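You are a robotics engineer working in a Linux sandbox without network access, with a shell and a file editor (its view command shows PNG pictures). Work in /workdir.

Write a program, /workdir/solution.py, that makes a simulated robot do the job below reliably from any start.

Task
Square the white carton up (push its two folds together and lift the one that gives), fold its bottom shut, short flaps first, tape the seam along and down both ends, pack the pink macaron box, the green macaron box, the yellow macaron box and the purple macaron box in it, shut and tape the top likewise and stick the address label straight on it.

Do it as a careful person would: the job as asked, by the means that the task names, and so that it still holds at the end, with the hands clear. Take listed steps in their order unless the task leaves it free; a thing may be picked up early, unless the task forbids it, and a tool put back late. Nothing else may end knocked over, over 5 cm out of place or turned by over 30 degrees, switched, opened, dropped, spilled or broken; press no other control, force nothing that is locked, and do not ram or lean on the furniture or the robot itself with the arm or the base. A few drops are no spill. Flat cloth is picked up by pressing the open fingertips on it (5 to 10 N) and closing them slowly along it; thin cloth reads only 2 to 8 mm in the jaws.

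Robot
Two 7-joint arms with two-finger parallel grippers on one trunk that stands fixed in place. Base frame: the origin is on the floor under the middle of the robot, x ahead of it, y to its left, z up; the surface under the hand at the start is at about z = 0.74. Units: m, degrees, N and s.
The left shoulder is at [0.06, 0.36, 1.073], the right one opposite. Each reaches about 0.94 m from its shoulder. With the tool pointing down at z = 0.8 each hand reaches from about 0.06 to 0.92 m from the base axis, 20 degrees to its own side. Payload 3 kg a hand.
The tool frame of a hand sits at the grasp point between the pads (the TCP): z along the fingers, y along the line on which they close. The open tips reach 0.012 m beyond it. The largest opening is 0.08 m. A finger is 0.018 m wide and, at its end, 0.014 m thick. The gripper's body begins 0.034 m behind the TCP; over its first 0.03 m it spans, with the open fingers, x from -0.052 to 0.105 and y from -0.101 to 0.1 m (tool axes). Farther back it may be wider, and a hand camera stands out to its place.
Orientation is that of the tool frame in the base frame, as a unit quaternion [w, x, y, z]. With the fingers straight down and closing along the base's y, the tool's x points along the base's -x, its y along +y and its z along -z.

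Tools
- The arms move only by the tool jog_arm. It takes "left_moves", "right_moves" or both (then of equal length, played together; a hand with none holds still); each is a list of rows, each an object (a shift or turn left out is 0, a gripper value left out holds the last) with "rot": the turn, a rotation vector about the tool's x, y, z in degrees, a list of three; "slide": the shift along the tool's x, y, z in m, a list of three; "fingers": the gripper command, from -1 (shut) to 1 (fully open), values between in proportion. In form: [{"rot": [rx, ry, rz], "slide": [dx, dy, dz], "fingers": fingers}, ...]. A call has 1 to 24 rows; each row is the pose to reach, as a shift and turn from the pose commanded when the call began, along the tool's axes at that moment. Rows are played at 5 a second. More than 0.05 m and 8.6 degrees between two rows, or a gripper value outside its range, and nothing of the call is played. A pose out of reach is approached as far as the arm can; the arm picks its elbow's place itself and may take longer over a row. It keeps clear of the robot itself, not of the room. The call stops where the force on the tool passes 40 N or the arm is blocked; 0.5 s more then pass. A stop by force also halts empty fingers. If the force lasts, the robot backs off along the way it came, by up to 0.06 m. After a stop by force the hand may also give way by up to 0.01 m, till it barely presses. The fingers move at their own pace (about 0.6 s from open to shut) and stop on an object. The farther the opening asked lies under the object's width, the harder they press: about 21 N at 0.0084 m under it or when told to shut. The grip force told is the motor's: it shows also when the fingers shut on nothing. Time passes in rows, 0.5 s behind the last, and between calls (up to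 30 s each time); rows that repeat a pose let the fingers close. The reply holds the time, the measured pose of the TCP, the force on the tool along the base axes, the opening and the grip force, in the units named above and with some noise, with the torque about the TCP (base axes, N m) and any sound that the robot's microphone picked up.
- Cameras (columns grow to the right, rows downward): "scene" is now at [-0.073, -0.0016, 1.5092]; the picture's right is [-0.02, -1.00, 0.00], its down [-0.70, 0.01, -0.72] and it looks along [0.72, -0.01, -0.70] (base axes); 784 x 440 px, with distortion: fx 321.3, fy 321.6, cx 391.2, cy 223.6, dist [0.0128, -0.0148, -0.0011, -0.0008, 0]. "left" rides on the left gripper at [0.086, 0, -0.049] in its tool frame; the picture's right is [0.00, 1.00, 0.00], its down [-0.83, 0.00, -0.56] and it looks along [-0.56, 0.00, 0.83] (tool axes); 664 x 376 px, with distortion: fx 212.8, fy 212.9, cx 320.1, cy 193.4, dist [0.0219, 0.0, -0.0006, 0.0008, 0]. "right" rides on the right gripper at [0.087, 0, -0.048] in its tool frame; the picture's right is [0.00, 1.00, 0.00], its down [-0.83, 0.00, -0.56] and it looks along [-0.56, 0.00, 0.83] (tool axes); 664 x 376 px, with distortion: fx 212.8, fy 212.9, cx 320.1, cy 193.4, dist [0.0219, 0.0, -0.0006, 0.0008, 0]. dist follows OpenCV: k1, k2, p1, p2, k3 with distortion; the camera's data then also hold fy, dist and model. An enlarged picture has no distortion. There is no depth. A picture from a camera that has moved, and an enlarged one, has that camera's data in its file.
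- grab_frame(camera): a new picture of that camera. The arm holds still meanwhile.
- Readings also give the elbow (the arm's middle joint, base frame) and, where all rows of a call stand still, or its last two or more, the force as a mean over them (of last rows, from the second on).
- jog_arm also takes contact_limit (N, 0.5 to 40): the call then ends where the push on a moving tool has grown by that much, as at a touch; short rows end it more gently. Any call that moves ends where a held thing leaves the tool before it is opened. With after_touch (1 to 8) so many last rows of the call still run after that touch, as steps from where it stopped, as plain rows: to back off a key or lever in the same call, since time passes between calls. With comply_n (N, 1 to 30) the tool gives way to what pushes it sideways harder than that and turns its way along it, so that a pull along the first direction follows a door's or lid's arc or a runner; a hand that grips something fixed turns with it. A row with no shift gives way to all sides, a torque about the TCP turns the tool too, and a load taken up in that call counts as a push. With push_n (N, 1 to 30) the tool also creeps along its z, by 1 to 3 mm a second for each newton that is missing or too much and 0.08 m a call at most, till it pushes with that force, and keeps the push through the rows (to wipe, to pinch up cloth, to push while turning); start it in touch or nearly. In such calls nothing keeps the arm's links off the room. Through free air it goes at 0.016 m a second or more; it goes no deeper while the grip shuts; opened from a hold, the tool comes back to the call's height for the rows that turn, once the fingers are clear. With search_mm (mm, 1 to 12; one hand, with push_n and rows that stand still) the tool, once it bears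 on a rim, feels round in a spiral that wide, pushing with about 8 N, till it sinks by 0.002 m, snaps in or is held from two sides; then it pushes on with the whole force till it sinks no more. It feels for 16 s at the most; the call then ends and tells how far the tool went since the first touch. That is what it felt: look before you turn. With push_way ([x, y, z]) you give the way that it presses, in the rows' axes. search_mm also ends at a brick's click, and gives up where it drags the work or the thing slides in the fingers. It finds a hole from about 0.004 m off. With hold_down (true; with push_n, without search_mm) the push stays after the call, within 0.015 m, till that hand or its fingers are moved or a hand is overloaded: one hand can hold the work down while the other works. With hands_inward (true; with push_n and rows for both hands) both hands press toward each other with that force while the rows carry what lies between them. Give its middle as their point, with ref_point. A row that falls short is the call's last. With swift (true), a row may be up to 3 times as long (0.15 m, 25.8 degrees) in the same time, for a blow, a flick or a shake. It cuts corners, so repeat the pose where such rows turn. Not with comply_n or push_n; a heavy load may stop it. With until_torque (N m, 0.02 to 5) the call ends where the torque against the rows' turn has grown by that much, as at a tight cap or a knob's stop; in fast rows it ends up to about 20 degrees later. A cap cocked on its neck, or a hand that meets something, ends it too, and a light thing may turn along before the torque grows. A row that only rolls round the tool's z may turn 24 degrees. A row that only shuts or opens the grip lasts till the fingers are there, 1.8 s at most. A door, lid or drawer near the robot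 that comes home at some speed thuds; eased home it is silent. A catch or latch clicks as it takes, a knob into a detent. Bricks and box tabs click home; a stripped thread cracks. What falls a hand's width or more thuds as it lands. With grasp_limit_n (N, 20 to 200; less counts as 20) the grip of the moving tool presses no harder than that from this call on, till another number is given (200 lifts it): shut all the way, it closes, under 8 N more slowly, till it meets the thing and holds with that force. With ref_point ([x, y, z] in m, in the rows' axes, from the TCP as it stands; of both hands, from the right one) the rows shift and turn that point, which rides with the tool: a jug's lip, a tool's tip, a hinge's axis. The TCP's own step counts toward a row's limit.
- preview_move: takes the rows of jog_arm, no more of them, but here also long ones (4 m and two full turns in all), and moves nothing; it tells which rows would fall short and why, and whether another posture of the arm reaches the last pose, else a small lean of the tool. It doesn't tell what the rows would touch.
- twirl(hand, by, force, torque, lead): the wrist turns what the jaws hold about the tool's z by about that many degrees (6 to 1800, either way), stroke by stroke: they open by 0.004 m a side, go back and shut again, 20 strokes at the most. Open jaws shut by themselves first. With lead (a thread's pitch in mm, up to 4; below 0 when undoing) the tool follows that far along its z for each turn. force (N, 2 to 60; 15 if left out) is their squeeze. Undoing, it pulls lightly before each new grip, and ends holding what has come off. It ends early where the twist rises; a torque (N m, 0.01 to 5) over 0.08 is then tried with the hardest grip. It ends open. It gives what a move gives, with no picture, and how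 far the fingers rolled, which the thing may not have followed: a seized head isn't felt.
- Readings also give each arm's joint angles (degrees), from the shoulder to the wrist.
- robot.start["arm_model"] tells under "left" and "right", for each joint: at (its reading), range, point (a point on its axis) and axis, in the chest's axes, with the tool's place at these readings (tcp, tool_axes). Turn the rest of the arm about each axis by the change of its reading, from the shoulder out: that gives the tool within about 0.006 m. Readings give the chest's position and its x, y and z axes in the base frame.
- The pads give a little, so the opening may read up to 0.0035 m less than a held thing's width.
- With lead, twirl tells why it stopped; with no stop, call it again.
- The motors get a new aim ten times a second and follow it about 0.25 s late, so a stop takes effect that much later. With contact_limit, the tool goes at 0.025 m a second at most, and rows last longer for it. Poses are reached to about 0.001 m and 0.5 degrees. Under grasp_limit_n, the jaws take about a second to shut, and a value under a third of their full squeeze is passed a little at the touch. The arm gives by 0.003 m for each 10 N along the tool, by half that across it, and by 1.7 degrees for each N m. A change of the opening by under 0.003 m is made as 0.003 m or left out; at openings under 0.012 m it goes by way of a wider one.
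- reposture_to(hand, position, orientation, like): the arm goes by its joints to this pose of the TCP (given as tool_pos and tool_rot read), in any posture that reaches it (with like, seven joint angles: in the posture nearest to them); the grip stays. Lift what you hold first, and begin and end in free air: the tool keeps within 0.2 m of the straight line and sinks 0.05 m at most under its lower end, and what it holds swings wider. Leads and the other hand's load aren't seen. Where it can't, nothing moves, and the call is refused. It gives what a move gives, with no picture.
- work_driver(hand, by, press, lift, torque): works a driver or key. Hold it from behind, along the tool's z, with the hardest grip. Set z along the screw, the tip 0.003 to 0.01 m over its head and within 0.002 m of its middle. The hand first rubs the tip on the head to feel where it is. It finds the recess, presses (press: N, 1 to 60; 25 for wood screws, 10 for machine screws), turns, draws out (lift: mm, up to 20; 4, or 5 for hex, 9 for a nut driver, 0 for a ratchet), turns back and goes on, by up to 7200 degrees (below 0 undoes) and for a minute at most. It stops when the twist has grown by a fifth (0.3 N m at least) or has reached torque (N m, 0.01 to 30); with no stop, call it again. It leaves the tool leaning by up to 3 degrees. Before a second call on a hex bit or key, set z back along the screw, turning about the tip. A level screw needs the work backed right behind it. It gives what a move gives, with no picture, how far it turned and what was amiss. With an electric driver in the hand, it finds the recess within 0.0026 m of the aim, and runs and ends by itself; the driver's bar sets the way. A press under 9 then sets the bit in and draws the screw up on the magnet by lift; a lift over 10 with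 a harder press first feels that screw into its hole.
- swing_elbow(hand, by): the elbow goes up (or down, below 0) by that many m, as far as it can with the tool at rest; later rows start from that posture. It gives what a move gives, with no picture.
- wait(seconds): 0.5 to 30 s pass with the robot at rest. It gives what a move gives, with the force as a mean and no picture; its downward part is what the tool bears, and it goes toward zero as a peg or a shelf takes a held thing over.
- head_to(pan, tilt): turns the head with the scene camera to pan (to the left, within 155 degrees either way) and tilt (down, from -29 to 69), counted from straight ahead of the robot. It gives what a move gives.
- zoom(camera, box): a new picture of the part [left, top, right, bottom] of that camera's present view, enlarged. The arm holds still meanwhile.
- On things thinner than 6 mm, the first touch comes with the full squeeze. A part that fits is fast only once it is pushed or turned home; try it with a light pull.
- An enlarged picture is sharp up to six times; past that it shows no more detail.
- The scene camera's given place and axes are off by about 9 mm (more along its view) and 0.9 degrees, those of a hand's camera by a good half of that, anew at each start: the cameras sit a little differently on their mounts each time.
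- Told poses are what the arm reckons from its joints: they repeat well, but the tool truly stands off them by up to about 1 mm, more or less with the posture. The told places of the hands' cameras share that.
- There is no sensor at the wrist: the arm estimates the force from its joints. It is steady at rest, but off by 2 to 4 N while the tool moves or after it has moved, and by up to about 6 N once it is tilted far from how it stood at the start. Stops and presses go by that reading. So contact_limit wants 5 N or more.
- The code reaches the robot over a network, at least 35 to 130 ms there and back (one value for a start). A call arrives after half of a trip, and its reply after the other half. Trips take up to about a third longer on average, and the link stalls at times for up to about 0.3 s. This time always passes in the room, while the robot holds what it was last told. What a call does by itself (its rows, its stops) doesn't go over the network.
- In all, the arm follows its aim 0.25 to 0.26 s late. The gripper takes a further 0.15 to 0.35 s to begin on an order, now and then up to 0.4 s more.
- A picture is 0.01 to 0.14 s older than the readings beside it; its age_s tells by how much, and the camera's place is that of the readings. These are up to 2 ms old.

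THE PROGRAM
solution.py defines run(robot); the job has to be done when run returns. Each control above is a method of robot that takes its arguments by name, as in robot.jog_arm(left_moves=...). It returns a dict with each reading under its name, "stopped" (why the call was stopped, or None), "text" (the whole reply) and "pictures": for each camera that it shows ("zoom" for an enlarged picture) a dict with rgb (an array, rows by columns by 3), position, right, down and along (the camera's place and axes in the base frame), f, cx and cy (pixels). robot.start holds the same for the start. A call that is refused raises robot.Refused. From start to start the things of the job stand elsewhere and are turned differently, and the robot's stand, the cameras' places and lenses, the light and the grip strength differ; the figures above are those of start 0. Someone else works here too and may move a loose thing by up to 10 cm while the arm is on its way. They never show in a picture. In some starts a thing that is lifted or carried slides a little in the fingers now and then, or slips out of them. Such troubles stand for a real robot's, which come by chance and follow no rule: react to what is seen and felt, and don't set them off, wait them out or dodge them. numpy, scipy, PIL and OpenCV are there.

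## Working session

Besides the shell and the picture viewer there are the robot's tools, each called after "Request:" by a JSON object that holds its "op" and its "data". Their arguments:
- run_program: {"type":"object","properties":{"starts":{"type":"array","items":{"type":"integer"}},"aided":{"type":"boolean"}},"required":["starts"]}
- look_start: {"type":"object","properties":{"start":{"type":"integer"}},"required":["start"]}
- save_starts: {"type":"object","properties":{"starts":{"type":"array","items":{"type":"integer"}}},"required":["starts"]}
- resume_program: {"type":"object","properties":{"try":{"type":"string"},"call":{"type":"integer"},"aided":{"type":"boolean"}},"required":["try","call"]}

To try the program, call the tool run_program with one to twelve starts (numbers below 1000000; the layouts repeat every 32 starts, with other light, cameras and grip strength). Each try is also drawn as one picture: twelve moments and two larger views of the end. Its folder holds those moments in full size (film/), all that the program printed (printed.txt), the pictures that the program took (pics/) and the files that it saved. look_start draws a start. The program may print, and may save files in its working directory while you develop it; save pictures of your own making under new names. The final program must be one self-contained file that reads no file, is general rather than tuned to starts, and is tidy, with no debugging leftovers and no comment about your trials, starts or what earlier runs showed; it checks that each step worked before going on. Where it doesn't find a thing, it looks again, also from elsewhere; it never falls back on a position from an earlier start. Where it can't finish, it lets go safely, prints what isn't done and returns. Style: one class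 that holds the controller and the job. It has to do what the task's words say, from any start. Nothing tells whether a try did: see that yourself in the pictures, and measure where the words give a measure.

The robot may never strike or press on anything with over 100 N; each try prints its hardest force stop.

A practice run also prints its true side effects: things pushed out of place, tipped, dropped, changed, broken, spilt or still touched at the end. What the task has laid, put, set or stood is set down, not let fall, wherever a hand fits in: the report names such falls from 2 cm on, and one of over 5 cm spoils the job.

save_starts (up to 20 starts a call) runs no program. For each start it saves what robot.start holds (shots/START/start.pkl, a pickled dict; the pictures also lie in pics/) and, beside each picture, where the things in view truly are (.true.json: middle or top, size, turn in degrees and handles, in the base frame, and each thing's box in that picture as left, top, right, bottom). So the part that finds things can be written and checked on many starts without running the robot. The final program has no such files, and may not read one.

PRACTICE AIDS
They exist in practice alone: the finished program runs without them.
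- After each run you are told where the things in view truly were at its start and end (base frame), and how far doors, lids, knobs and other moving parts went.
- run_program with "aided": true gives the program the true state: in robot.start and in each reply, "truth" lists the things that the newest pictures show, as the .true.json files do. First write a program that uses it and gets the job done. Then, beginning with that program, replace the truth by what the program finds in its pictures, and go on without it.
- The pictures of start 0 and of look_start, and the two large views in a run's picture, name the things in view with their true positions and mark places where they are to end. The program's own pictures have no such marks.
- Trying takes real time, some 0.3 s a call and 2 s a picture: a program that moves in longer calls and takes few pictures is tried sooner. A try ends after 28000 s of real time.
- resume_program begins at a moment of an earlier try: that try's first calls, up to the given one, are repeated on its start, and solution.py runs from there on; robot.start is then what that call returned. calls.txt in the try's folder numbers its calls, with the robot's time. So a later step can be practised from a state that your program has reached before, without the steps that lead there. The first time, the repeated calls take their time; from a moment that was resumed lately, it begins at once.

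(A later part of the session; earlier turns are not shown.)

```bash
cd /workdir/dev; wc -l head.py geo.py ctl.py see.py find.py job.py; cat head.py; cat ctl.py
```

```text
  112 head.py
  132 geo.py
  152 ctl.py
  118 see.py
  259 find.py
  876 job.py
 1649 total
"""Squares a flat carton up, tapes its bottom, packs four macaron boxes, tapes its top and labels it."""
import re
from itertools import product

import cv2
import numpy as np
from scipy.optimize import least_squares
from scipy.spatial.transform import Rotation

LEFT, RIGHT = HANDS = 'left', 'right'
SIDE = {LEFT: 1, RIGHT: -1}
CAMERAS = 'scene', LEFT, RIGHT
X, Y, Z = np.eye(3)

TABLE = 0.74
TIP, FINGER = 0.012, 0.009  # a fingertip's reach beyond the TCP, and half of its width
HAND_CORNERS = np.array([(x, side * y, z) for side in (-1, 1) for x, y, depths in (
    (-0.02, 0.101, (-0.034, -0.107)), (0.02, 0.101, (-0.034, -0.107)), (0.108, 0.013, (-0.047, -0.08)), (-0.052, 0.017, (-0.044, -0.081)))
    for z in depths])
PARK_JOINTS = [16, -14, -9, 125, 8, 67, -86]
TAPING_JOINTS = [-2, 16, 3, 114, 110, 88, 59]  # from here the right arm follows the whole seam within its joints' ranges

# The carton: panels from crease to crease, and where the flaps hinge when it stands.
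LENGTH, WIDTH, HEIGHT, CARD, FLAP, SLOT = 0.23, 0.16, 0.111, 0.0035, 0.0818, 0.002
END_HINGE, SIDE_HINGE = (LENGTH + CARD) / 2, (WIDTH + CARD) / 2
FLAT_HALF = np.array([HEIGHT / 2 + FLAP, (LENGTH + WIDTH) / 2])
RIM_BOTTOM_UP, RIM_UPRIGHT = TABLE + 0.1915, TABLE + 0.1128

BOX = np.array([0.138, 0.047, 0.045])
BOXES = 'pink', 'green', 'yellow', 'purple'
REACHING_GRIP = 0.007, (0, -7, 7, -15, 15, -22, 22, -28, 28)  # the depth, and the rolls to choose from, for a far box

# The tape gun's own axes: to its nose, to its blade's side, and along the axle of its roll.
HANDLE, HANDLE_MIDDLE = np.array([0.13, 0.0203, 0.028]), np.array([-0.088, -0.0165, 0.0])
GUN_ROLLER, ROLLER_RADIUS = np.array([0.1415, -0.0505, 0.0]), 0.0127
GUN_LEVEL = TABLE + 0.029
GUN_TOE = np.array([0.154, -0.063, TABLE - GUN_LEVEL])  # the corner of its nose that is the last to leave the table
GUN_TAIL = np.array([-0.133, HANDLE_MIDDLE[1], 0.0])  # near the end of its handle
TAIL = 0.05  # how far the tape runs down an end wall: just short of half-way

LABEL_LENGTH, LABEL_WIDTH, LABEL_LEVEL = 0.114, 0.076, TABLE + 0.075
STRIPE = 0.015, 0.066  # the red band that is printed across the label

# The hand's camera shows a held thing's slide along the fingers, and its swing between the pads, to within so much.
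SURE_WITHIN = np.array([0, 0, 0.004, 0, 2.4, 0])

# Hues as the log of red and of blue over green, in white light.
ROOM_LIGHT = 0.045, -0.105
HUES = dict(white=(0, 0), wood=(0.19, -0.28), pink=(0.4, 0.1), green=(-0.12, -0.38), yellow=(0.14, -0.72),
            purple=(0.2, 0.36), red=(0.8, -0.08), tape=(0.42, -0.82))


def vec(*parts):
    return np.array(parts, float)


def unit(v):
    return v / np.linalg.norm(v)


def sin(degrees):
    return np.sin(np.radians(degrees))


def cos(degrees):
    return np.cos(np.radians(degrees))


def heading(degrees):
    return vec(cos(degrees), sin(degrees), 0)


def azimuth(v):
    return np.degrees(np.arctan2(v[1], v[0]))


def wrap(degrees, period=360):
    return (degrees + period / 2) % period - period / 2


def turn(axis, degrees):
    return Rotation.from_rotvec(unit(axis) * np.radians(degrees)).as_matrix()


def turn_between(first, second):
    """The rotation vector, in degrees and in the first frame's axes, that leads to the second frame."""
    return np.degrees(Rotation.from_matrix(first.T @ second).as_rotvec())


def tool_axes(fingers, camera):
    """Tool axes with the fingers pointing one way and the hand's camera towards another."""
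    z = unit(fingers)
    y = unit(np.cross(z, camera))
    return np.column_stack([np.cross(y, z), y, z])


def leaning(outward, degrees):
    """Tool axes that point down, with the wrist leaning outward and the camera on that side."""
    return tool_axes(-Z * cos(degrees) - outward * sin(degrees), outward)


def rectangle_gap(points, centre, yaw, half):
    """How far the nearest of the points lies outside a rectangle on the table; negative inside."""
    local = np.abs((points - centre) @ turn(Z, yaw))[:, :2] - half
    return (np.linalg.norm(np.maximum(local, 0), axis=1) + np.minimum(local.max(axis=1), 0)).min()


def outline(centre, yaw, half):
    """Points all round a rectangle on the table."""
    steps = np.linspace(-1, 1, 15)
    ring = [(u, v, 0) for s in steps for u, v in ((s, -1), (s, 1), (-1, s), (1, s))]
    return centre + (np.array(ring) * [*half, 0]) @ turn(Z, yaw).T


class Packer:
    """The controller of both arms and the packing job."""

    def __init__(self, robot):
        self.robot = robot
        self.readings = robot.start
        self.aim = {hand: self.measured(hand) for hand in HANDS}
        self.sounds = []
        self.things = {}  # name: (centre, yaw) as last seen
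        self.table_edge, self.table_back, self.table_side = None, None, -1.0  # x, x and y; a wall stands at the side
        self.centre, self.yaw, self.rim = None, None, RIM_BOTTOM_UP  # the standing carton
        self.unpacked = list(BOXES)
        self.fallen = {}  # for things that slipped out of the fingers: (height, tilt) of how they lie
        self.snags = []  # where the fingers were stopped on their way down to a box
        self.carton_views = []
        self.held = None  # the gun or a box, while a hand holds it
        self.gun_home = None  # (centre, axes) from where the gun was taken
        self.lane = 0.0  # how far to the left of the seam the tape gun is steered
        self.set_up_cameras()

    # ------------------------------------------------------------------ controller

    def call(self, control, **arguments):
        reply = getattr(self.robot, control)(**arguments)
        if 'left_tool_pos' in reply:
            self.readings = reply
        self.sounds += re.findall(r'heard:(.*)', reply['text'])
        return reply

    def heard(self, sound):
        return any(sound in line for line in self.sounds)

    def measured(self, hand):
        w, x, y, z = self.readings[hand + '_tool_rot']
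        return vec(*self.readings[hand + '_tool_pos']), Rotation.from_quat([x, y, z, w]).as_matrix()

    def opening(self, hand):
        return self.readings[hand + '_opening']

    def force(self, hand):
        return vec(*self.readings[hand + '_contact_force'])

    @staticmethod
    def require(condition, trouble):
        if not condition:
            raise RuntimeError(trouble)

    def interpolate(self, ways, speed, spin, gently):
        """Rows of (position, axes, opening) that take the hands through their waypoints in step."""
        rows = {hand: [] for hand in ways}
        last = {hand: self.aim[hand] for hand in ways}
        for index in range(max(map(len, ways.values()))):
            legs, count = {}, 1
            for hand, way in ways.items():
                position, axes, opening = (*way[min(index, len(way) - 1)], None)[:3]
                shift, twist = position - last[hand][0], turn_between(last[hand][1], axes)
                legs[hand] = (*last[hand], shift, np.radians(twist), opening)
                last[hand] = position, axes
                seconds = max(np.linalg.norm(shift) / speed, np.linalg.norm(twist) / spin) * (np.pi / 2 if gently else 1)
                count = max(count, int(np.ceil(5 * seconds - 1e-6)))
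            parts = np.arange(1, count + 1) / count
            if gently:
                parts = (1 - np.cos(np.pi * parts)) / 2
            for hand, (position, axes, shift, twist, opening) in legs.items():
                rows[hand] += [(position + shift * part, axes @ Rotation.from_rotvec(twist * part).as_matrix(), opening)
                               for part in parts]
        return rows

    def jog_row(self, hand, position, axes, opening):
        origin, base = self.aim[hand]
        row = {'slide': (base.T @ (position - origin)).tolist(), 'rot': turn_between(base, axes).tolist()}
        if opening is not None:
            row['fingers'] = float(np.clip(opening / 0.04 - 1, -1, 1))
        return row

    def note_arrival(self, hand, position, axes):
        """Keeps the aim true where the arm stayed behind it by more than it gives; tells whether it came near enough."""
        reached = self.measured(hand)
        lag = np.linalg.norm(reached[0] - position)
        self.aim[hand] = reached if lag > 0.006 + 0.0005 * np.linalg.norm(self.force(hand)) else (position, axes)
        return lag < 0.03 and np.linalg.norm(turn_between(reached[1], axes)) < 8

    def rows_played(self, reply, part):
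        """A row that an arm cannot quite reach may end a call early."""
        counts = [max(map(len, part.values())), *map(int, re.findall(r'row (\d+):[^)]*?short by', reply['text']))]
        return min(counts, key=lambda count: sum(np.linalg.norm(self.measured(hand)[0] - way[count - 1][0]) for hand, way in part.items()))

    def move(self, left=(), right=(), speed=0.22, spin=41, hold=0.0, gently=False, may_stop=False, **options):
        """Moves through waypoints (position, axes[, opening]); tells whether the last one was reached.

        After an unlooked-for stop by force the hands feel their way on: a jolt does not come again, an obstacle does.
        """
        ways = {hand: way for hand, way in zip(HANDS, (left, right)) if len(way)}
        rows = {hand: way + way[-1:] * round(5 * hold) for hand, way in self.interpolate(ways, speed, spin, gently).items()}
        while any(rows.values()):
            part, before = {hand: way[:24] for hand, way in rows.items()}, dict(self.aim)
            moves = {hand + '_moves': [self.jog_row(hand, *row) for row in way] for hand, way in part.items()}
            reply = self.call('jog_arm', **moves, **options)
            trouble, played = reply['stopped'], self.rows_played(reply, part)
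            for hand, way in part.items():
                if not self.note_arrival(hand, *way[played - 1][:2]):
                    trouble = trouble or f'the {hand} hand fell short of its goal'
            if trouble:
                self.aim = {hand: self.measured(hand) for hand in HANDS}
                if 'left the tool' in trouble:
                    self.held = None
                if may_stop or 'contact_limit' in options or 'passed its limit' not in trouble:
                    self.require(may_stop, trouble)
                    return False
                options['contact_limit'], played = 25, int(re.search(r'row (\d+)', trouble)[1]) - 1
                rows = {hand: rows.get(hand, [before[hand]] * 24) for hand in HANDS}
            rows = self.interpolate({hand: way[played:] for hand, way in rows.items()}, speed, spin, False)
        return True

    def move_one(self, hand, *way, **options):
        return self.move(**{hand: way}, **options)

    def move_both(self, pairs, **options):
        return self.move([pair[0] for pair in pairs], [pair[1] for pair in pairs], **options)

    def shifted(self, hand, shift, opening=None):
        position, axes = self.aim[hand]
        return position + shift, axes, opening

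    def set_fingers(self, hand, opening, **options):
        return self.move_one(hand, self.shifted(hand, 0, opening), **options)

    @staticmethod
    def park_pose(hand):
        return vec(0.54, 0.28 * SIDE[hand], TABLE + 0.39), leaning(Y * SIDE[hand], 10), 0.08

    def park(self, *hands):
        """Takes hands up and aside, where they hide nothing, look at the table's middle and sit well."""
        hands = hands or HANDS
        ways = {}
        for hand in hands:
            position, axes = self.aim[hand]
            ways[hand] = [self.hovering(hand, self.shifted(hand, 0), max(0, self.rim + 0.13 - position[2]))]
            if np.linalg.norm(turn_between(axes, self.park_pose(hand)[1])) < 115:
                ways[hand].append(self.park_pose(hand))
        self.move(**ways, may_stop=True)
        for hand in hands:
            cramped = np.abs(vec(*self.readings[hand + '_joint angles']) - PARK_JOINTS).max() > 12
            if cramped or np.linalg.norm(self.aim[hand][0] - self.park_pose(hand)[0]) > 0.005:
                self.take_posture(hand, self.park_pose(hand), PARK_JOINTS)

    def take_posture(self, hand, pose, joints):
        x, y, z, w = Rotation.from_matrix(pose[1]).as_quat().tolist()
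        self.call('reposture_to', hand=hand, position=pose[0].tolist(), orientation=[w, x, y, z], like=joints)
        self.aim[hand] = self.measured(hand)
```

```bash
cd /workdir/dev; sed -n 1,420p job.py
```

```text
    # ------------------------------------------------------------------ squaring the carton up

    @property
    def along(self):
        return heading(self.yaw)

    @property
    def across(self):
        return heading(self.yaw + 90)

    def on_carton(self, along=0.0, across=0.0, level=0.0):
        return self.centre + self.along * along + self.across * across + Z * level

    def feeder(self):
        """Outline points of the feeder, and of the label that stands out over it."""
        centre, yaw = self.things['label']
        return np.vstack([outline(centre + heading(yaw) * 0.026, yaw, (0.06, 0.06)), outline(centre, yaw, (LABEL_LENGTH / 2, LABEL_WIDTH / 2))])

    def clutter(self, but='carton'):
        """Outline points of all that lies on the table, but for one thing."""
        rings = [self.feeder(), *self.snags] + [outline(*self.things[name], BOX[:2] / 2) for name in self.unpacked if name != but]
        if but != 'carton':
            carton = (*self.things['flat'], FLAT_HALF) if self.centre is None else (self.centre, self.yaw, vec(END_HINGE, SIDE_HINGE))
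            rings += [outline(*carton[:2], carton[2] * scale) for scale in (1, 0.75, 0.5)]
        centre, yaw = self.things['gun']
        for middle, half in ((vec(0.036, 0.0075, 0), (0.05, 0.055)), (vec(-0.08, -0.0165, 0), (0.075, 0.012)),
                             (vec(0.11, -0.03, 0), (0.045, 0.033))):
            rings.append(outline(centre + turn(Z, yaw) @ middle, yaw, half))
        return np.vstack(rings)

    def plan_slide(self):
        """Poses (centre, yaw) that take the flat carton to a place with room for a hand at each fold."""
        start, start_yaw = self.things['flat']
        clutter, best = self.clutter(), None
        for y in np.arange(-0.06, 0.13, 0.01):
            for yaw in (-12, -6, 0, 6, 12):
                goal = vec(max(self.table_edge + 0.06, 0.46), y, 0)
                room = min(rectangle_gap(clutter, goal, yaw, (0.045, FLAT_HALF[1])), 0.045)
                for early_turn, early_shift in ((0.5, 0.5), (1, 0.5), (0, 0.5), (0.5, 0), (0.5, 1), (1, 1), (0, 0)):
                    middle = vec((start[0] + goal[0]) / 2, start[1] + (y - start[1]) * early_shift, 0)
                    way = np.array([[*start, start_yaw], [*middle, start_yaw + (yaw - start_yaw) * early_turn], [*goal, yaw]])
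                    poses = [a + (b - a) * part for a, b in zip(way, way[1:]) for part in (0.25, 0.5, 0.75, 1)]
                    gap = min(0.02, *(rectangle_gap(clutter, pose[:3], pose[3], FLAT_HALF) for pose in poses))
                    merit = gap + room - 0.05 * abs(y - 0.03) - 0.0003 * abs(yaw)
                    if best is None or merit > best[0] + 1e-6:
                        best = merit, [(pose[:3], pose[3]) for pose in poses]
        return best[1]

    def slide_flat_carton(self):
        """Draws the flat carton into the clear under the fingertips of both hands."""
        def fingertips(centre, yaw, lift):
            return [(centre + heading(yaw + 90) * SIDE[hand] * 0.108 + Z * (TABLE + level + lift),
                     leaning(heading(yaw + 90) * SIDE[hand], 0), 0.025) for hand, level in zip(HANDS, (0.020, 0.0225))]

        for attempt in range(4):
            way = self.plan_slide()
            centre, yaw = self.things['flat']
            if np.linalg.norm(way[-1][0] - centre) < 0.015 and abs(way[-1][1] - yaw) < 8:
                return
            self.move_both([fingertips(centre, yaw, 0.2), fingertips(centre, yaw, 0.08)])
            if self.has_moved('flat', HANDS, CAMERAS):
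                continue
            press = -0.0005 * attempt
            self.move_both([fingertips(centre, yaw, 0.015)], speed=0.1)
            self.move_both([fingertips(centre, yaw, press)], speed=0.04)
            self.move_both([fingertips(*pose, press) for pose in way], speed=0.08, spin=20)
            self.move_both([fingertips(*way[-1], 0.06)])
            self.park()
            self.things['flat'] = way[-1]
            self.find_thing('flat')
            if np.linalg.norm(way[-1][0] - self.things['flat'][0]) < 0.015:
                return
        self.require(False, 'the flat carton would not slide into the clear')

    @staticmethod
    def at_folds(left_fold, right_fold, leans=(0, 0), pitch=0):
        """Poses that lay the sides of the parted fingers against the carton's two folds."""
        diagonal = unit((left_fold - right_fold) * [1, 1, 0])
        poses = []
        for hand, fold, lean in zip(HANDS, (left_fold, right_fold), leans):
            axes = turn(diagonal, pitch) @ leaning(diagonal * SIDE[hand], lean)
            poses.append((fold - axes @ vec(-FINGER, 0, 0.007), axes, 0.025))
        return poses

    def holding_folds(self, middle, diagonal, corner, pitch):
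        """Poses that hold the carton by its folds with its walls opened to the given corner angle."""
        span = np.sqrt(LENGTH ** 2 + WIDTH ** 2 + 2 * LENGTH * WIDTH * cos(corner)) + 0.004
        steepest = np.degrees(np.arctan2(LENGTH * sin(corner), WIDTH + LENGTH * cos(corner)))
        lean = max(np.interp(corner, [60, 90], [12, 25]), 0.29 * pitch)
        return self.at_folds(middle + diagonal * span / 2, middle - diagonal * span / 2, (max(lean, steepest - 42), lean), pitch)

    def open_and_stand(self):
        """Pushes the folds together, lifts the left one, bends the creases and stands the carton bottom up."""
        centre, yaw = self.things['flat']
        diagonal, half = heading(yaw + 90), FLAT_HALF[1]
        middle = centre - heading(yaw) * 0.022 + Z * (TABLE + 0.007)

        def beside(gap, lift=0.0):
            return self.at_folds(middle + diagonal * (half + gap) + Z * lift, middle - diagonal * (half + gap) + Z * lift)

        self.move_both([beside(0.012, 0.2), beside(0.012, 0.08)])
        if self.has_moved('flat', HANDS, CAMERAS):
            return False
        self.move_both([beside(0.012, 0.02)], speed=0.1)
        self.move_both([beside(0.012)], speed=0.05)
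        pivot = middle - diagonal * (half - 0.009) - Z * 0.002
        self.move_both([self.at_folds(middle + diagonal * (half - 0.009), pivot)], speed=0.02, may_stop=True)
        self.move_both([self.at_folds(pivot + (diagonal * cos(angle) + Z * sin(angle)) * (2 * half - 0.018), pivot)
                        for angle in (1, 2, 3, 4, 6, 8, 10, 13, 16)], speed=0.04, may_stop=True)
        raised = middle * [1, 1, 0] + Z * (TABLE + 0.22)
        self.move_both([self.holding_folds(raised, diagonal, corner, 0) for corner in (45, 60, 75, 90)], speed=0.08)
        place = vec(min(self.table_edge + 0.11, 0.575), centre[1], raised[2])
        self.move_both([self.holding_folds(raised + (place - raised) * part, heading(yaw * (1 - part) + 90), 90, 90 * part)
                        for part in np.arange(1, 7) / 6], speed=0.08, spin=25)
        self.move_both([self.holding_folds(place, Y, corner, 90) for corner in (100, 110, 118, 124)], speed=0.04, hold=4)
        standing = place * [1, 1, 0] + Z * (TABLE + 0.16)
        self.move_both([self.holding_folds(place, Y, 114, 90), self.holding_folds(place, Y, 105, 90),
                        self.holding_folds(standing, Y, 105, 90)], speed=0.05)
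        self.move_both([self.holding_folds(standing, Y, corner, 90) for corner in (90, 75, 55)], speed=0.05)
        self.move_both([self.holding_folds(standing + Z * 0.16, Y, 45, 90), self.holding_folds(standing + Z * 0.24, Y, 20, 25)])
        self.centre, self.yaw = place * [1, 1, 0], 56
        return True

    def free_depth(self, rim):
        """How far back there is room at the height of the carton's rim, since what stands behind leans away."""
        return self.table_back + 0.5 * (rim - RIM_UPRIGHT)

    @property
    def work_yaw(self):
        """The seam runs askew, so that the right wrist can follow it from end to end; more so on a distant table."""
        return np.interp(self.table_edge, [0.5, 0.55], [-12, -22])

    def work_place(self, rim):
        """Where both arms reach all of the carton, with room behind it for the gun and beside it for the hand that takes the gun."""
        x = max(self.table_edge + 0.085, np.clip(self.free_depth(rim) - 0.345, 0.485, 0.55))
        place, (position, axes, _) = vec(x, np.interp(x, [0.5, 0.57, 0.59, 0.63], [0.04, 0, 0, -0.04]), 0), self.over_handle(0)
        room = rectangle_gap(position + HAND_CORNERS @ axes.T, place, self.work_yaw, (1, SIDE_HINGE))
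        return place + Y * max(0, 0.022 - room)

    def square_up(self):
        self.survey()
        for name in BOXES:
            self.make_handy(name, self.packing_place())
        for _ in range(3):
            self.slide_flat_carton()
            self.measure_depth()
            stood = self.open_and_stand()
            self.park()
            if stood and self.find_carton(0, 0):
                return
            self.centre = None
            self.find_thing('flat')
        self.require(False, 'the carton did not open and stand')

    # ------------------------------------------------------------------ flaps

    def at_flap(self, hand, kind, angle, inward, lean, reach=0.06, lift=0.0):
        """A pose with both fingertips on a flap, to push it inward or outward.

        The angle is 0 for an upright flap and 90 for a shut one. The right hand works the right long flap
        and the far short one; there its camera is turned away from what stands behind the carton.
        """
        outward = (self.across if kind == 'long' else -self.along) * SIDE[hand]
        hinge = self.centre + (outward * SIDE_HINGE + Z * self.rim if kind == 'long'
                               else outward * END_HINGE + Z * (self.rim - CARD))
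        side = 1 if inward else -1
        to_edge, normal = Z * cos(angle) - outward * sin(angle), side * (outward * cos(angle) + Z * sin(angle))
        axes = leaning(outward, lean)
        if side * (angle + lean) >= 0:
            position = hinge + to_edge * reach + normal * (0.002 + FINGER * abs(axes[:, 0] @ normal)) - axes[:, 2] * TIP
        else:
            position = hinge + to_edge * FLAP + normal * 0.002 - axes @ vec(-side * FINGER, 0, TIP - FLAP + reach)
        if kind == 'short' and hand == RIGHT:
            axes = axes @ turn(Z, 180)
        return position + Z * lift, axes, 0.07

    def at_flaps(self, *arguments, **options):
        return [self.at_flap(hand, *arguments, **options) for hand in HANDS]

    def circling(self, *bearings):
        """Waypoints over the flaps, from the short ones (bearing 0) round to the long ones (90)."""
        pairs = []
        for bearing in bearings:
            outward, middle = heading(self.yaw + 180 - bearing), self.on_carton(level=self.rim + 0.125)
            pairs.append([(middle + outward * 0.16, leaning(outward, 0), 0.07),
                          (middle - outward * 0.16, leaning(heading(self.yaw + 180 + bearing), 0), 0.07)])
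        return pairs

    def reach_inside(self, kind):
        self.move_both([self.at_flaps(kind, 10, False, 20, lift=0.06)])
        self.move_both([self.at_flaps(kind, 10, False, 20), self.at_flaps(kind, -20, False, 12)], speed=0.1)

    def spread(self, kind, angle, seconds=0):
        """Bends a pair of flaps outward from within, so that they stay out of the way."""
        def pushing(step, lift=0.0):
            return self.at_flaps(kind, step, False, 12 + step / 5, lift=lift)

        self.move_both([*map(pushing, np.linspace(-35, angle, 5))], speed=0.09, hold=seconds)
        self.move_both([*map(pushing, np.linspace(angle + 15, -35, 3)), pushing(-35, 0.07)], speed=0.14)

    def carry(self, place, *grip):
        """Slides the carton to a place between two hands that bear on its long flaps."""
        start, start_yaw, way = self.centre, self.yaw, []
        for part in np.arange(1, 7) / 6:
            self.centre, self.yaw = start + (place - start) * part, start_yaw + (self.work_yaw - start_yaw) * part
            way.append(self.at_flaps('long', *grip))
        self.move_both(way, speed=0.08, spin=25)

    def carry_from_within(self, place):
        middle = self.on_carton(level=self.rim + 0.135)
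        self.move_both([[self.hovering(hand, (middle + heading(bearing) * SIDE[hand] * 0.16, leaning(heading(bearing) * SIDE[hand], 0), 0.07), 0)
                         for hand in HANDS] for bearing in np.linspace(90, self.yaw + 90, 4)[1:]])
        self.reach_inside('long')
        self.carry(place, -20, False, 12)

    def crease_short_flaps(self, start):
        """Folds both short flaps as far past shut as the contents allow, since they spring back.

        The near hand leans away from the other arm.
        """
        def pushing(angle, lift=0.0):
            leans, reach = (np.clip(angle / 2 + 15, 5, 23), np.clip(angle / 4, -6, 23)), np.interp(angle, [60, 110], [0.055, 0.048])
            return [self.at_flap(hand, 'short', angle, True, lean, reach, lift) for hand, lean in zip(HANDS, leans)]

        self.move_both(self.circling(90, 60, 30) + [pushing(start, 0.07)])
        self.move_both([pushing(start)], speed=0.15)
        self.move_both([*map(pushing, np.linspace(start, 85, 11)[1:])], speed=0.08)
        fully = self.move_both([*map(pushing, (95, 105, 115, 125))], speed=0.08, contact_limit=14, may_stop=True)
        self.call('wait', seconds=8 if fully else 30)
        self.move_both([self.at_flaps('short', 90, True, 23, 0.055, lift) for lift in (0, 0.1)], speed=0.14)
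        self.move_both(self.circling(10, 35, 60, 90))

    def shut_long_flap(self, hand):
        def pushing(angle):
            return self.at_flap(hand, 'long', angle, True, 10 + 0.28 * max(angle, 0), np.interp(angle, [0, 50, 90], [0.075, 0.048, 0.042]))

        self.move_one(hand, *map(pushing, (-30, -15, 0)), speed=0.1)
        self.move_one(hand, *map(pushing, np.arange(7.5, 91, 7.5)), speed=0.07)
        self.move_one(hand, self.shifted(hand, -Z * 0.0025))

    def shut_long_flaps(self):
        """The left hand keeps both short flaps down while the first long flap comes over them."""
        self.move_both([self.at_flaps('long', -70, True, 10, lift=0.08)])
        self.move_both([self.at_flaps('long', -70, True, 10)], speed=0.15)
        self.move_both([self.at_flaps('long', angle, True, 10) for angle in (-55, -45, -30, -15, 2)], speed=0.1, hold=0.6)
        self.carry(self.work_place(self.rim), 2, True, 10)
        self.move_both([self.at_flaps('long', angle, True, 10) for angle in (-15, -30, -40)], speed=0.12)
        self.park()
        self.require(self.find_carton(73, -13), 'the short flaps did not stay down')
        outside = {hand: [self.at_flap(hand, 'long', -40, True, 10, lift=lift) for lift in (0.07, 0)] for hand in HANDS}
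        over, above, down = [(self.on_carton(0, 0.05, self.rim + level), leaning(self.across, 0), 0.08)
                             for level in (0.117, 0.057, 0.0045)]
        self.move([over, above], outside[RIGHT])
        self.move_one(LEFT, down, speed=0.05)
        self.shut_long_flap(RIGHT)
        self.move_one(LEFT, over, *outside[LEFT])
        self.shut_long_flap(LEFT)
        self.call('wait', seconds=6)
        self.move_both([self.at_flaps('long', 70, True, 30, 0.045), self.at_flaps('long', 45, True, 25, 0.05),
                        self.at_flaps('long', 45, True, 20, 0.05, lift=0.05)], speed=0.12)
        self.park()
        self.require(self.find_carton(89, 52), 'the long flaps do not lie over the short ones')

    def fold_bottom(self):
        self.carry_from_within(self.work_place(self.rim))
        self.spread('long', -80)
        self.crease_short_flaps(-20)
        self.shut_long_flaps()

    def fold_top(self):
        self.crease_short_flaps(-75)
        self.shut_long_flaps()

    # ------------------------------------------------------------------ tape

    @staticmethod
    def gun_grasp():
        """Where the hand takes the gun, in the gun's own frame: by its handle, close to the roll, where its weight pries least."""
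        return vec(-0.0345, HANDLE_MIDDLE[1], 0.004), leaning(-X, -14)

    def over_handle(self, lift):
        (centre, yaw), (point, tool) = self.things['gun'], self.gun_grasp()
        return centre + turn(Z, yaw) @ point + Z * (GUN_LEVEL + lift), turn(Z, yaw) @ tool, 0.06

    def gun_is_overturned(self):
        return 'gun' in self.fallen and self.fallen['gun'][1][2, 2] < 0

    def camera_bearing(self, degrees):
        """A bearing for the right hand's camera over the gun, within the one turn that the wrist allows."""
        middle = azimuth(self.gun_home[0] - self.shoulder(RIGHT)) - 135
        return middle + np.clip(wrap(degrees - middle), -150, 150)

    def over_tail(self, lift):
        centre, yaw = self.things['gun']
        position = centre + turn(Z, yaw) @ (GUN_TAIL * [1, -1, 1]) + Z * (TABLE + 0.023)
        return self.hovering(RIGHT, (position, leaning(-heading(yaw), 0), 0.042), lift)

    def turn_gun_over(self):
        """Takes an overturned gun lightly by its tail, where it can swivel between the pads, and turns it end over end."""
        halfway = heading((self.camera_bearing(self.things['gun'][1] + 180) - 90) / 2)
        self.move_one(RIGHT, (self.over_tail(0.33)[0], leaning(halfway, 0)), self.over_tail(0.3), self.over_tail(0.11))
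        if not self.has_moved('gun', [RIGHT]) and self.gun_is_overturned():
            self.move_one(RIGHT, self.over_tail(0.045))
            self.move_one(RIGHT, self.over_tail(0), contact_limit=10, may_stop=True)
            if self.take_hold(RIGHT, 'gun', (GUN_TAIL, leaning(-X, 0)), 20):
                self.unless_dropped(self.swing_gun_over)

    def swing_gun_over(self):
        """Lifts the gun till it hangs, turns it round, stands it on its nose and lowers its tail on the other side."""
        def risen(angle, lift):
            toe = home + turn(Z, last) @ (GUN_TAIL + X * lever) + Z * TABLE
            tail = toe + turn(Z, last) @ turn(Y, angle) @ vec(-lever, 0, GUN_LEVEL - TABLE)
            return self.hovering(RIGHT, (tail, leaning(heading(last), -0.39 * angle), None), lift)

        home, lever = self.gun_home[0] * [1, 1, 0], GUN_TOE[0] - GUN_TAIL[0]
        first, last = self.camera_bearing(self.things['gun'][1] + 180), self.camera_bearing(azimuth(self.gun_home[1][:, 0]))
        hanging, standing = self.hovering(RIGHT, self.shifted(RIGHT, 0), lever + 0.07), risen(90, 0.07)
        self.move_one(RIGHT, hanging, speed=0.08, gently=True)
        self.move_one(RIGHT, *(self.hovering(RIGHT, (hanging[0] + (standing[0] - hanging[0]) * part, leaning(heading(first + (last - first) * part), 0), None), 0)
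                               for part in (0.3, 0.6, 0.9)), standing, speed=0.1, spin=30)
        self.move_one(RIGHT, risen(90, -0.015), contact_limit=6, may_stop=True)
        self.move_one(RIGHT, *(risen(angle, 0.002) for angle in range(75, -1, -15)), speed=0.07)
        self.release(0.042, 0.06)
        self.things['gun'] = home, wrap(last)
        self.move_one(RIGHT, self.shifted(RIGHT, Z * 0.25), (self.park_pose(RIGHT)[0], leaning(heading((last - 90) / 2), 0)))

    def take_gun(self):
        for _ in range(6):
            if self.gun_is_overturned():
                self.turn_gun_over()
            else:
                self.move_one(RIGHT, self.over_handle(0.3), self.over_handle(0.11))
                if self.has_moved('gun', [RIGHT]) or self.gun_is_overturned():
                    continue
                self.move_one(RIGHT, self.over_handle(0.045))
                if (self.move_one(RIGHT, self.over_handle(0), speed=0.06, may_stop=True)
                        and self.take_hold(RIGHT, 'gun', self.gun_grasp(), 200)):
                    return
            self.set_fingers(RIGHT, 0.06, hold=0.4)
            self.park(RIGHT)
            self.find_thing('gun')
        self.require(False, 'the tape gun could not be gripped')

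    def lift_gun(self):
        """Tips the gun up on its toe before it leaves the table, since lying flat it would swing down in the grip."""
        def tipped(part, lift):
            axes = level @ turn(Y, 10 * min(part, 1)) @ turn(X, 28 * part)
            return self.holding(centre + (level - axes) @ GUN_TOE + Z * lift, axes)

        centre, level = self.held['home']
        self.held['home'] = self.gun_home = self.gun_home or (centre, level)
        self.move_one(RIGHT, *(tipped(part, 0.005 * part) for part in (0.25, 0.5, 0.75, 1)), speed=0.03, spin=15)
        self.move_one(RIGHT, self.hovering(RIGHT, tipped(1.6, 0), 0.17), speed=0.1, gently=True)

    def roller_at(self, along, height, tilt, across=0.0):
        """The right hand's pose with the gun's roller at a place over the seam; at tilt 0 its nose points down."""
        gun_axes = turn(self.across, tilt) @ np.column_stack([-Z, self.along, -self.across])
        return self.holding(self.on_carton(along, self.lane + across, self.rim + CARD / 2 + height) - gun_axes @ GUN_ROLLER, gun_axes)

    def hold_seam(self):
        """The left hand presses both long flaps shut, a finger on each, near the end where the tape will finish."""
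        axes, top = turn(self.across, -20) @ leaning(-self.along, 0), self.rim + CARD / 2
        self.move_one(LEFT, (self.on_carton(-0.09, 0.1, top + 0.16), leaning(self.across - self.along, 0), 0.05),
                      (self.on_carton(-0.08, 0, top + 0.12), axes), (self.on_carton(-0.075, 0, top + 0.067), axes))
        self.move_one(LEFT, (self.on_carton(-0.075, 0, top + 0.011), axes), speed=0.05)

    def hold_beside_seam(self):
        axes, top = leaning(self.across, 40), self.rim + CARD / 2
        self.move_one(LEFT, self.shifted(LEFT, Z * 0.05),
                      (self.on_carton(-0.1, 0.15, top + 0.12), leaning(self.across - self.along, 0), 0.07),
                      (self.on_carton(0, 0.16, top + 0.09), axes), (self.on_carton(0, 0.06, top + 0.03), axes))
        self.move_one(LEFT, (self.on_carton(0, 0.06, top + 0.0095), axes), speed=0.03)

    def roll_tape(self, *way, speed=0.035):
        """Runs the roller along (along, height, tilt) places; tells whether tape was heard to come off the roll."""
        self.sounds = []
        self.move_one(RIGHT, *(self.roller_at(*place) for place in way), speed=speed, spin=20)
        return self.heard('rip')

    def feel_for_carton(self, place, way, force):
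        """Steps the roller on from a free place till it presses with a force or begins to pry the grip; tells where, if it does."""
        place, outward, snug, felt = vec(*place), -(self.along * way[0] + Z * way[1]), self.opening(RIGHT), []
        self.roll_tape(place)
        for _ in range(20):
            place[:2] += 0.0015 * vec(*way)
            self.roll_tape(place, speed=0.02)
            felt.append(self.force(RIGHT) @ outward)
            if felt[-1] - np.median(felt[:3]) > force or self.opening(RIGHT) > snug + 0.0004:
                return place
        return None

    def tape_stretch(self, clear, run, way, force):
        """Brings the roller from a clear place on to the carton and rolls it on by a run; tells where it ended.

        Tape only takes close to the seam, so where none is heard the gun goes back and tries a little to each side.
        """
        clear, run, inward, lane = vec(*clear), vec(*run), vec(*way, 0), self.lane
        for aside, harder in ((0, 0), (0, 0.002), (-0.008, 0.002), (0.008, 0.002), (-0.016, 0.003), (0.016, 0.003),
                              (0, 0.004), (-0.024, 0.004), (0.024, 0.004)):
            self.lane = lane + aside
            self.allow_for_slip()
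            start = self.feel_for_carton(clear, way, force)
            if start is None:
                self.roll_tape(clear)
                clear, run = clear + 0.25 * run, 0.75 * run
                continue
            start += inward * harder
            if self.roll_tape(start, start + run, speed=0.025):
                return start + run
            self.roll_tape(clear + run)
        self.require(False, 'the tape does not take')

    def tape_wall(self, side, start, finish, tilt):
        clear = side * (END_HINGE + CARD / 2 + ROLLER_RADIUS + 0.01)
        return self.tape_stretch((clear, start, tilt), (0, finish - start, 0), (-side, 0), 5.5)

    def tape_top(self, place, goal):
        """Rolls on along the seam to (along, tilt) in stretches that each have to draw tape; tells where it ended."""
        count = int(np.ceil((place[0] - goal[0]) / 0.055))
```

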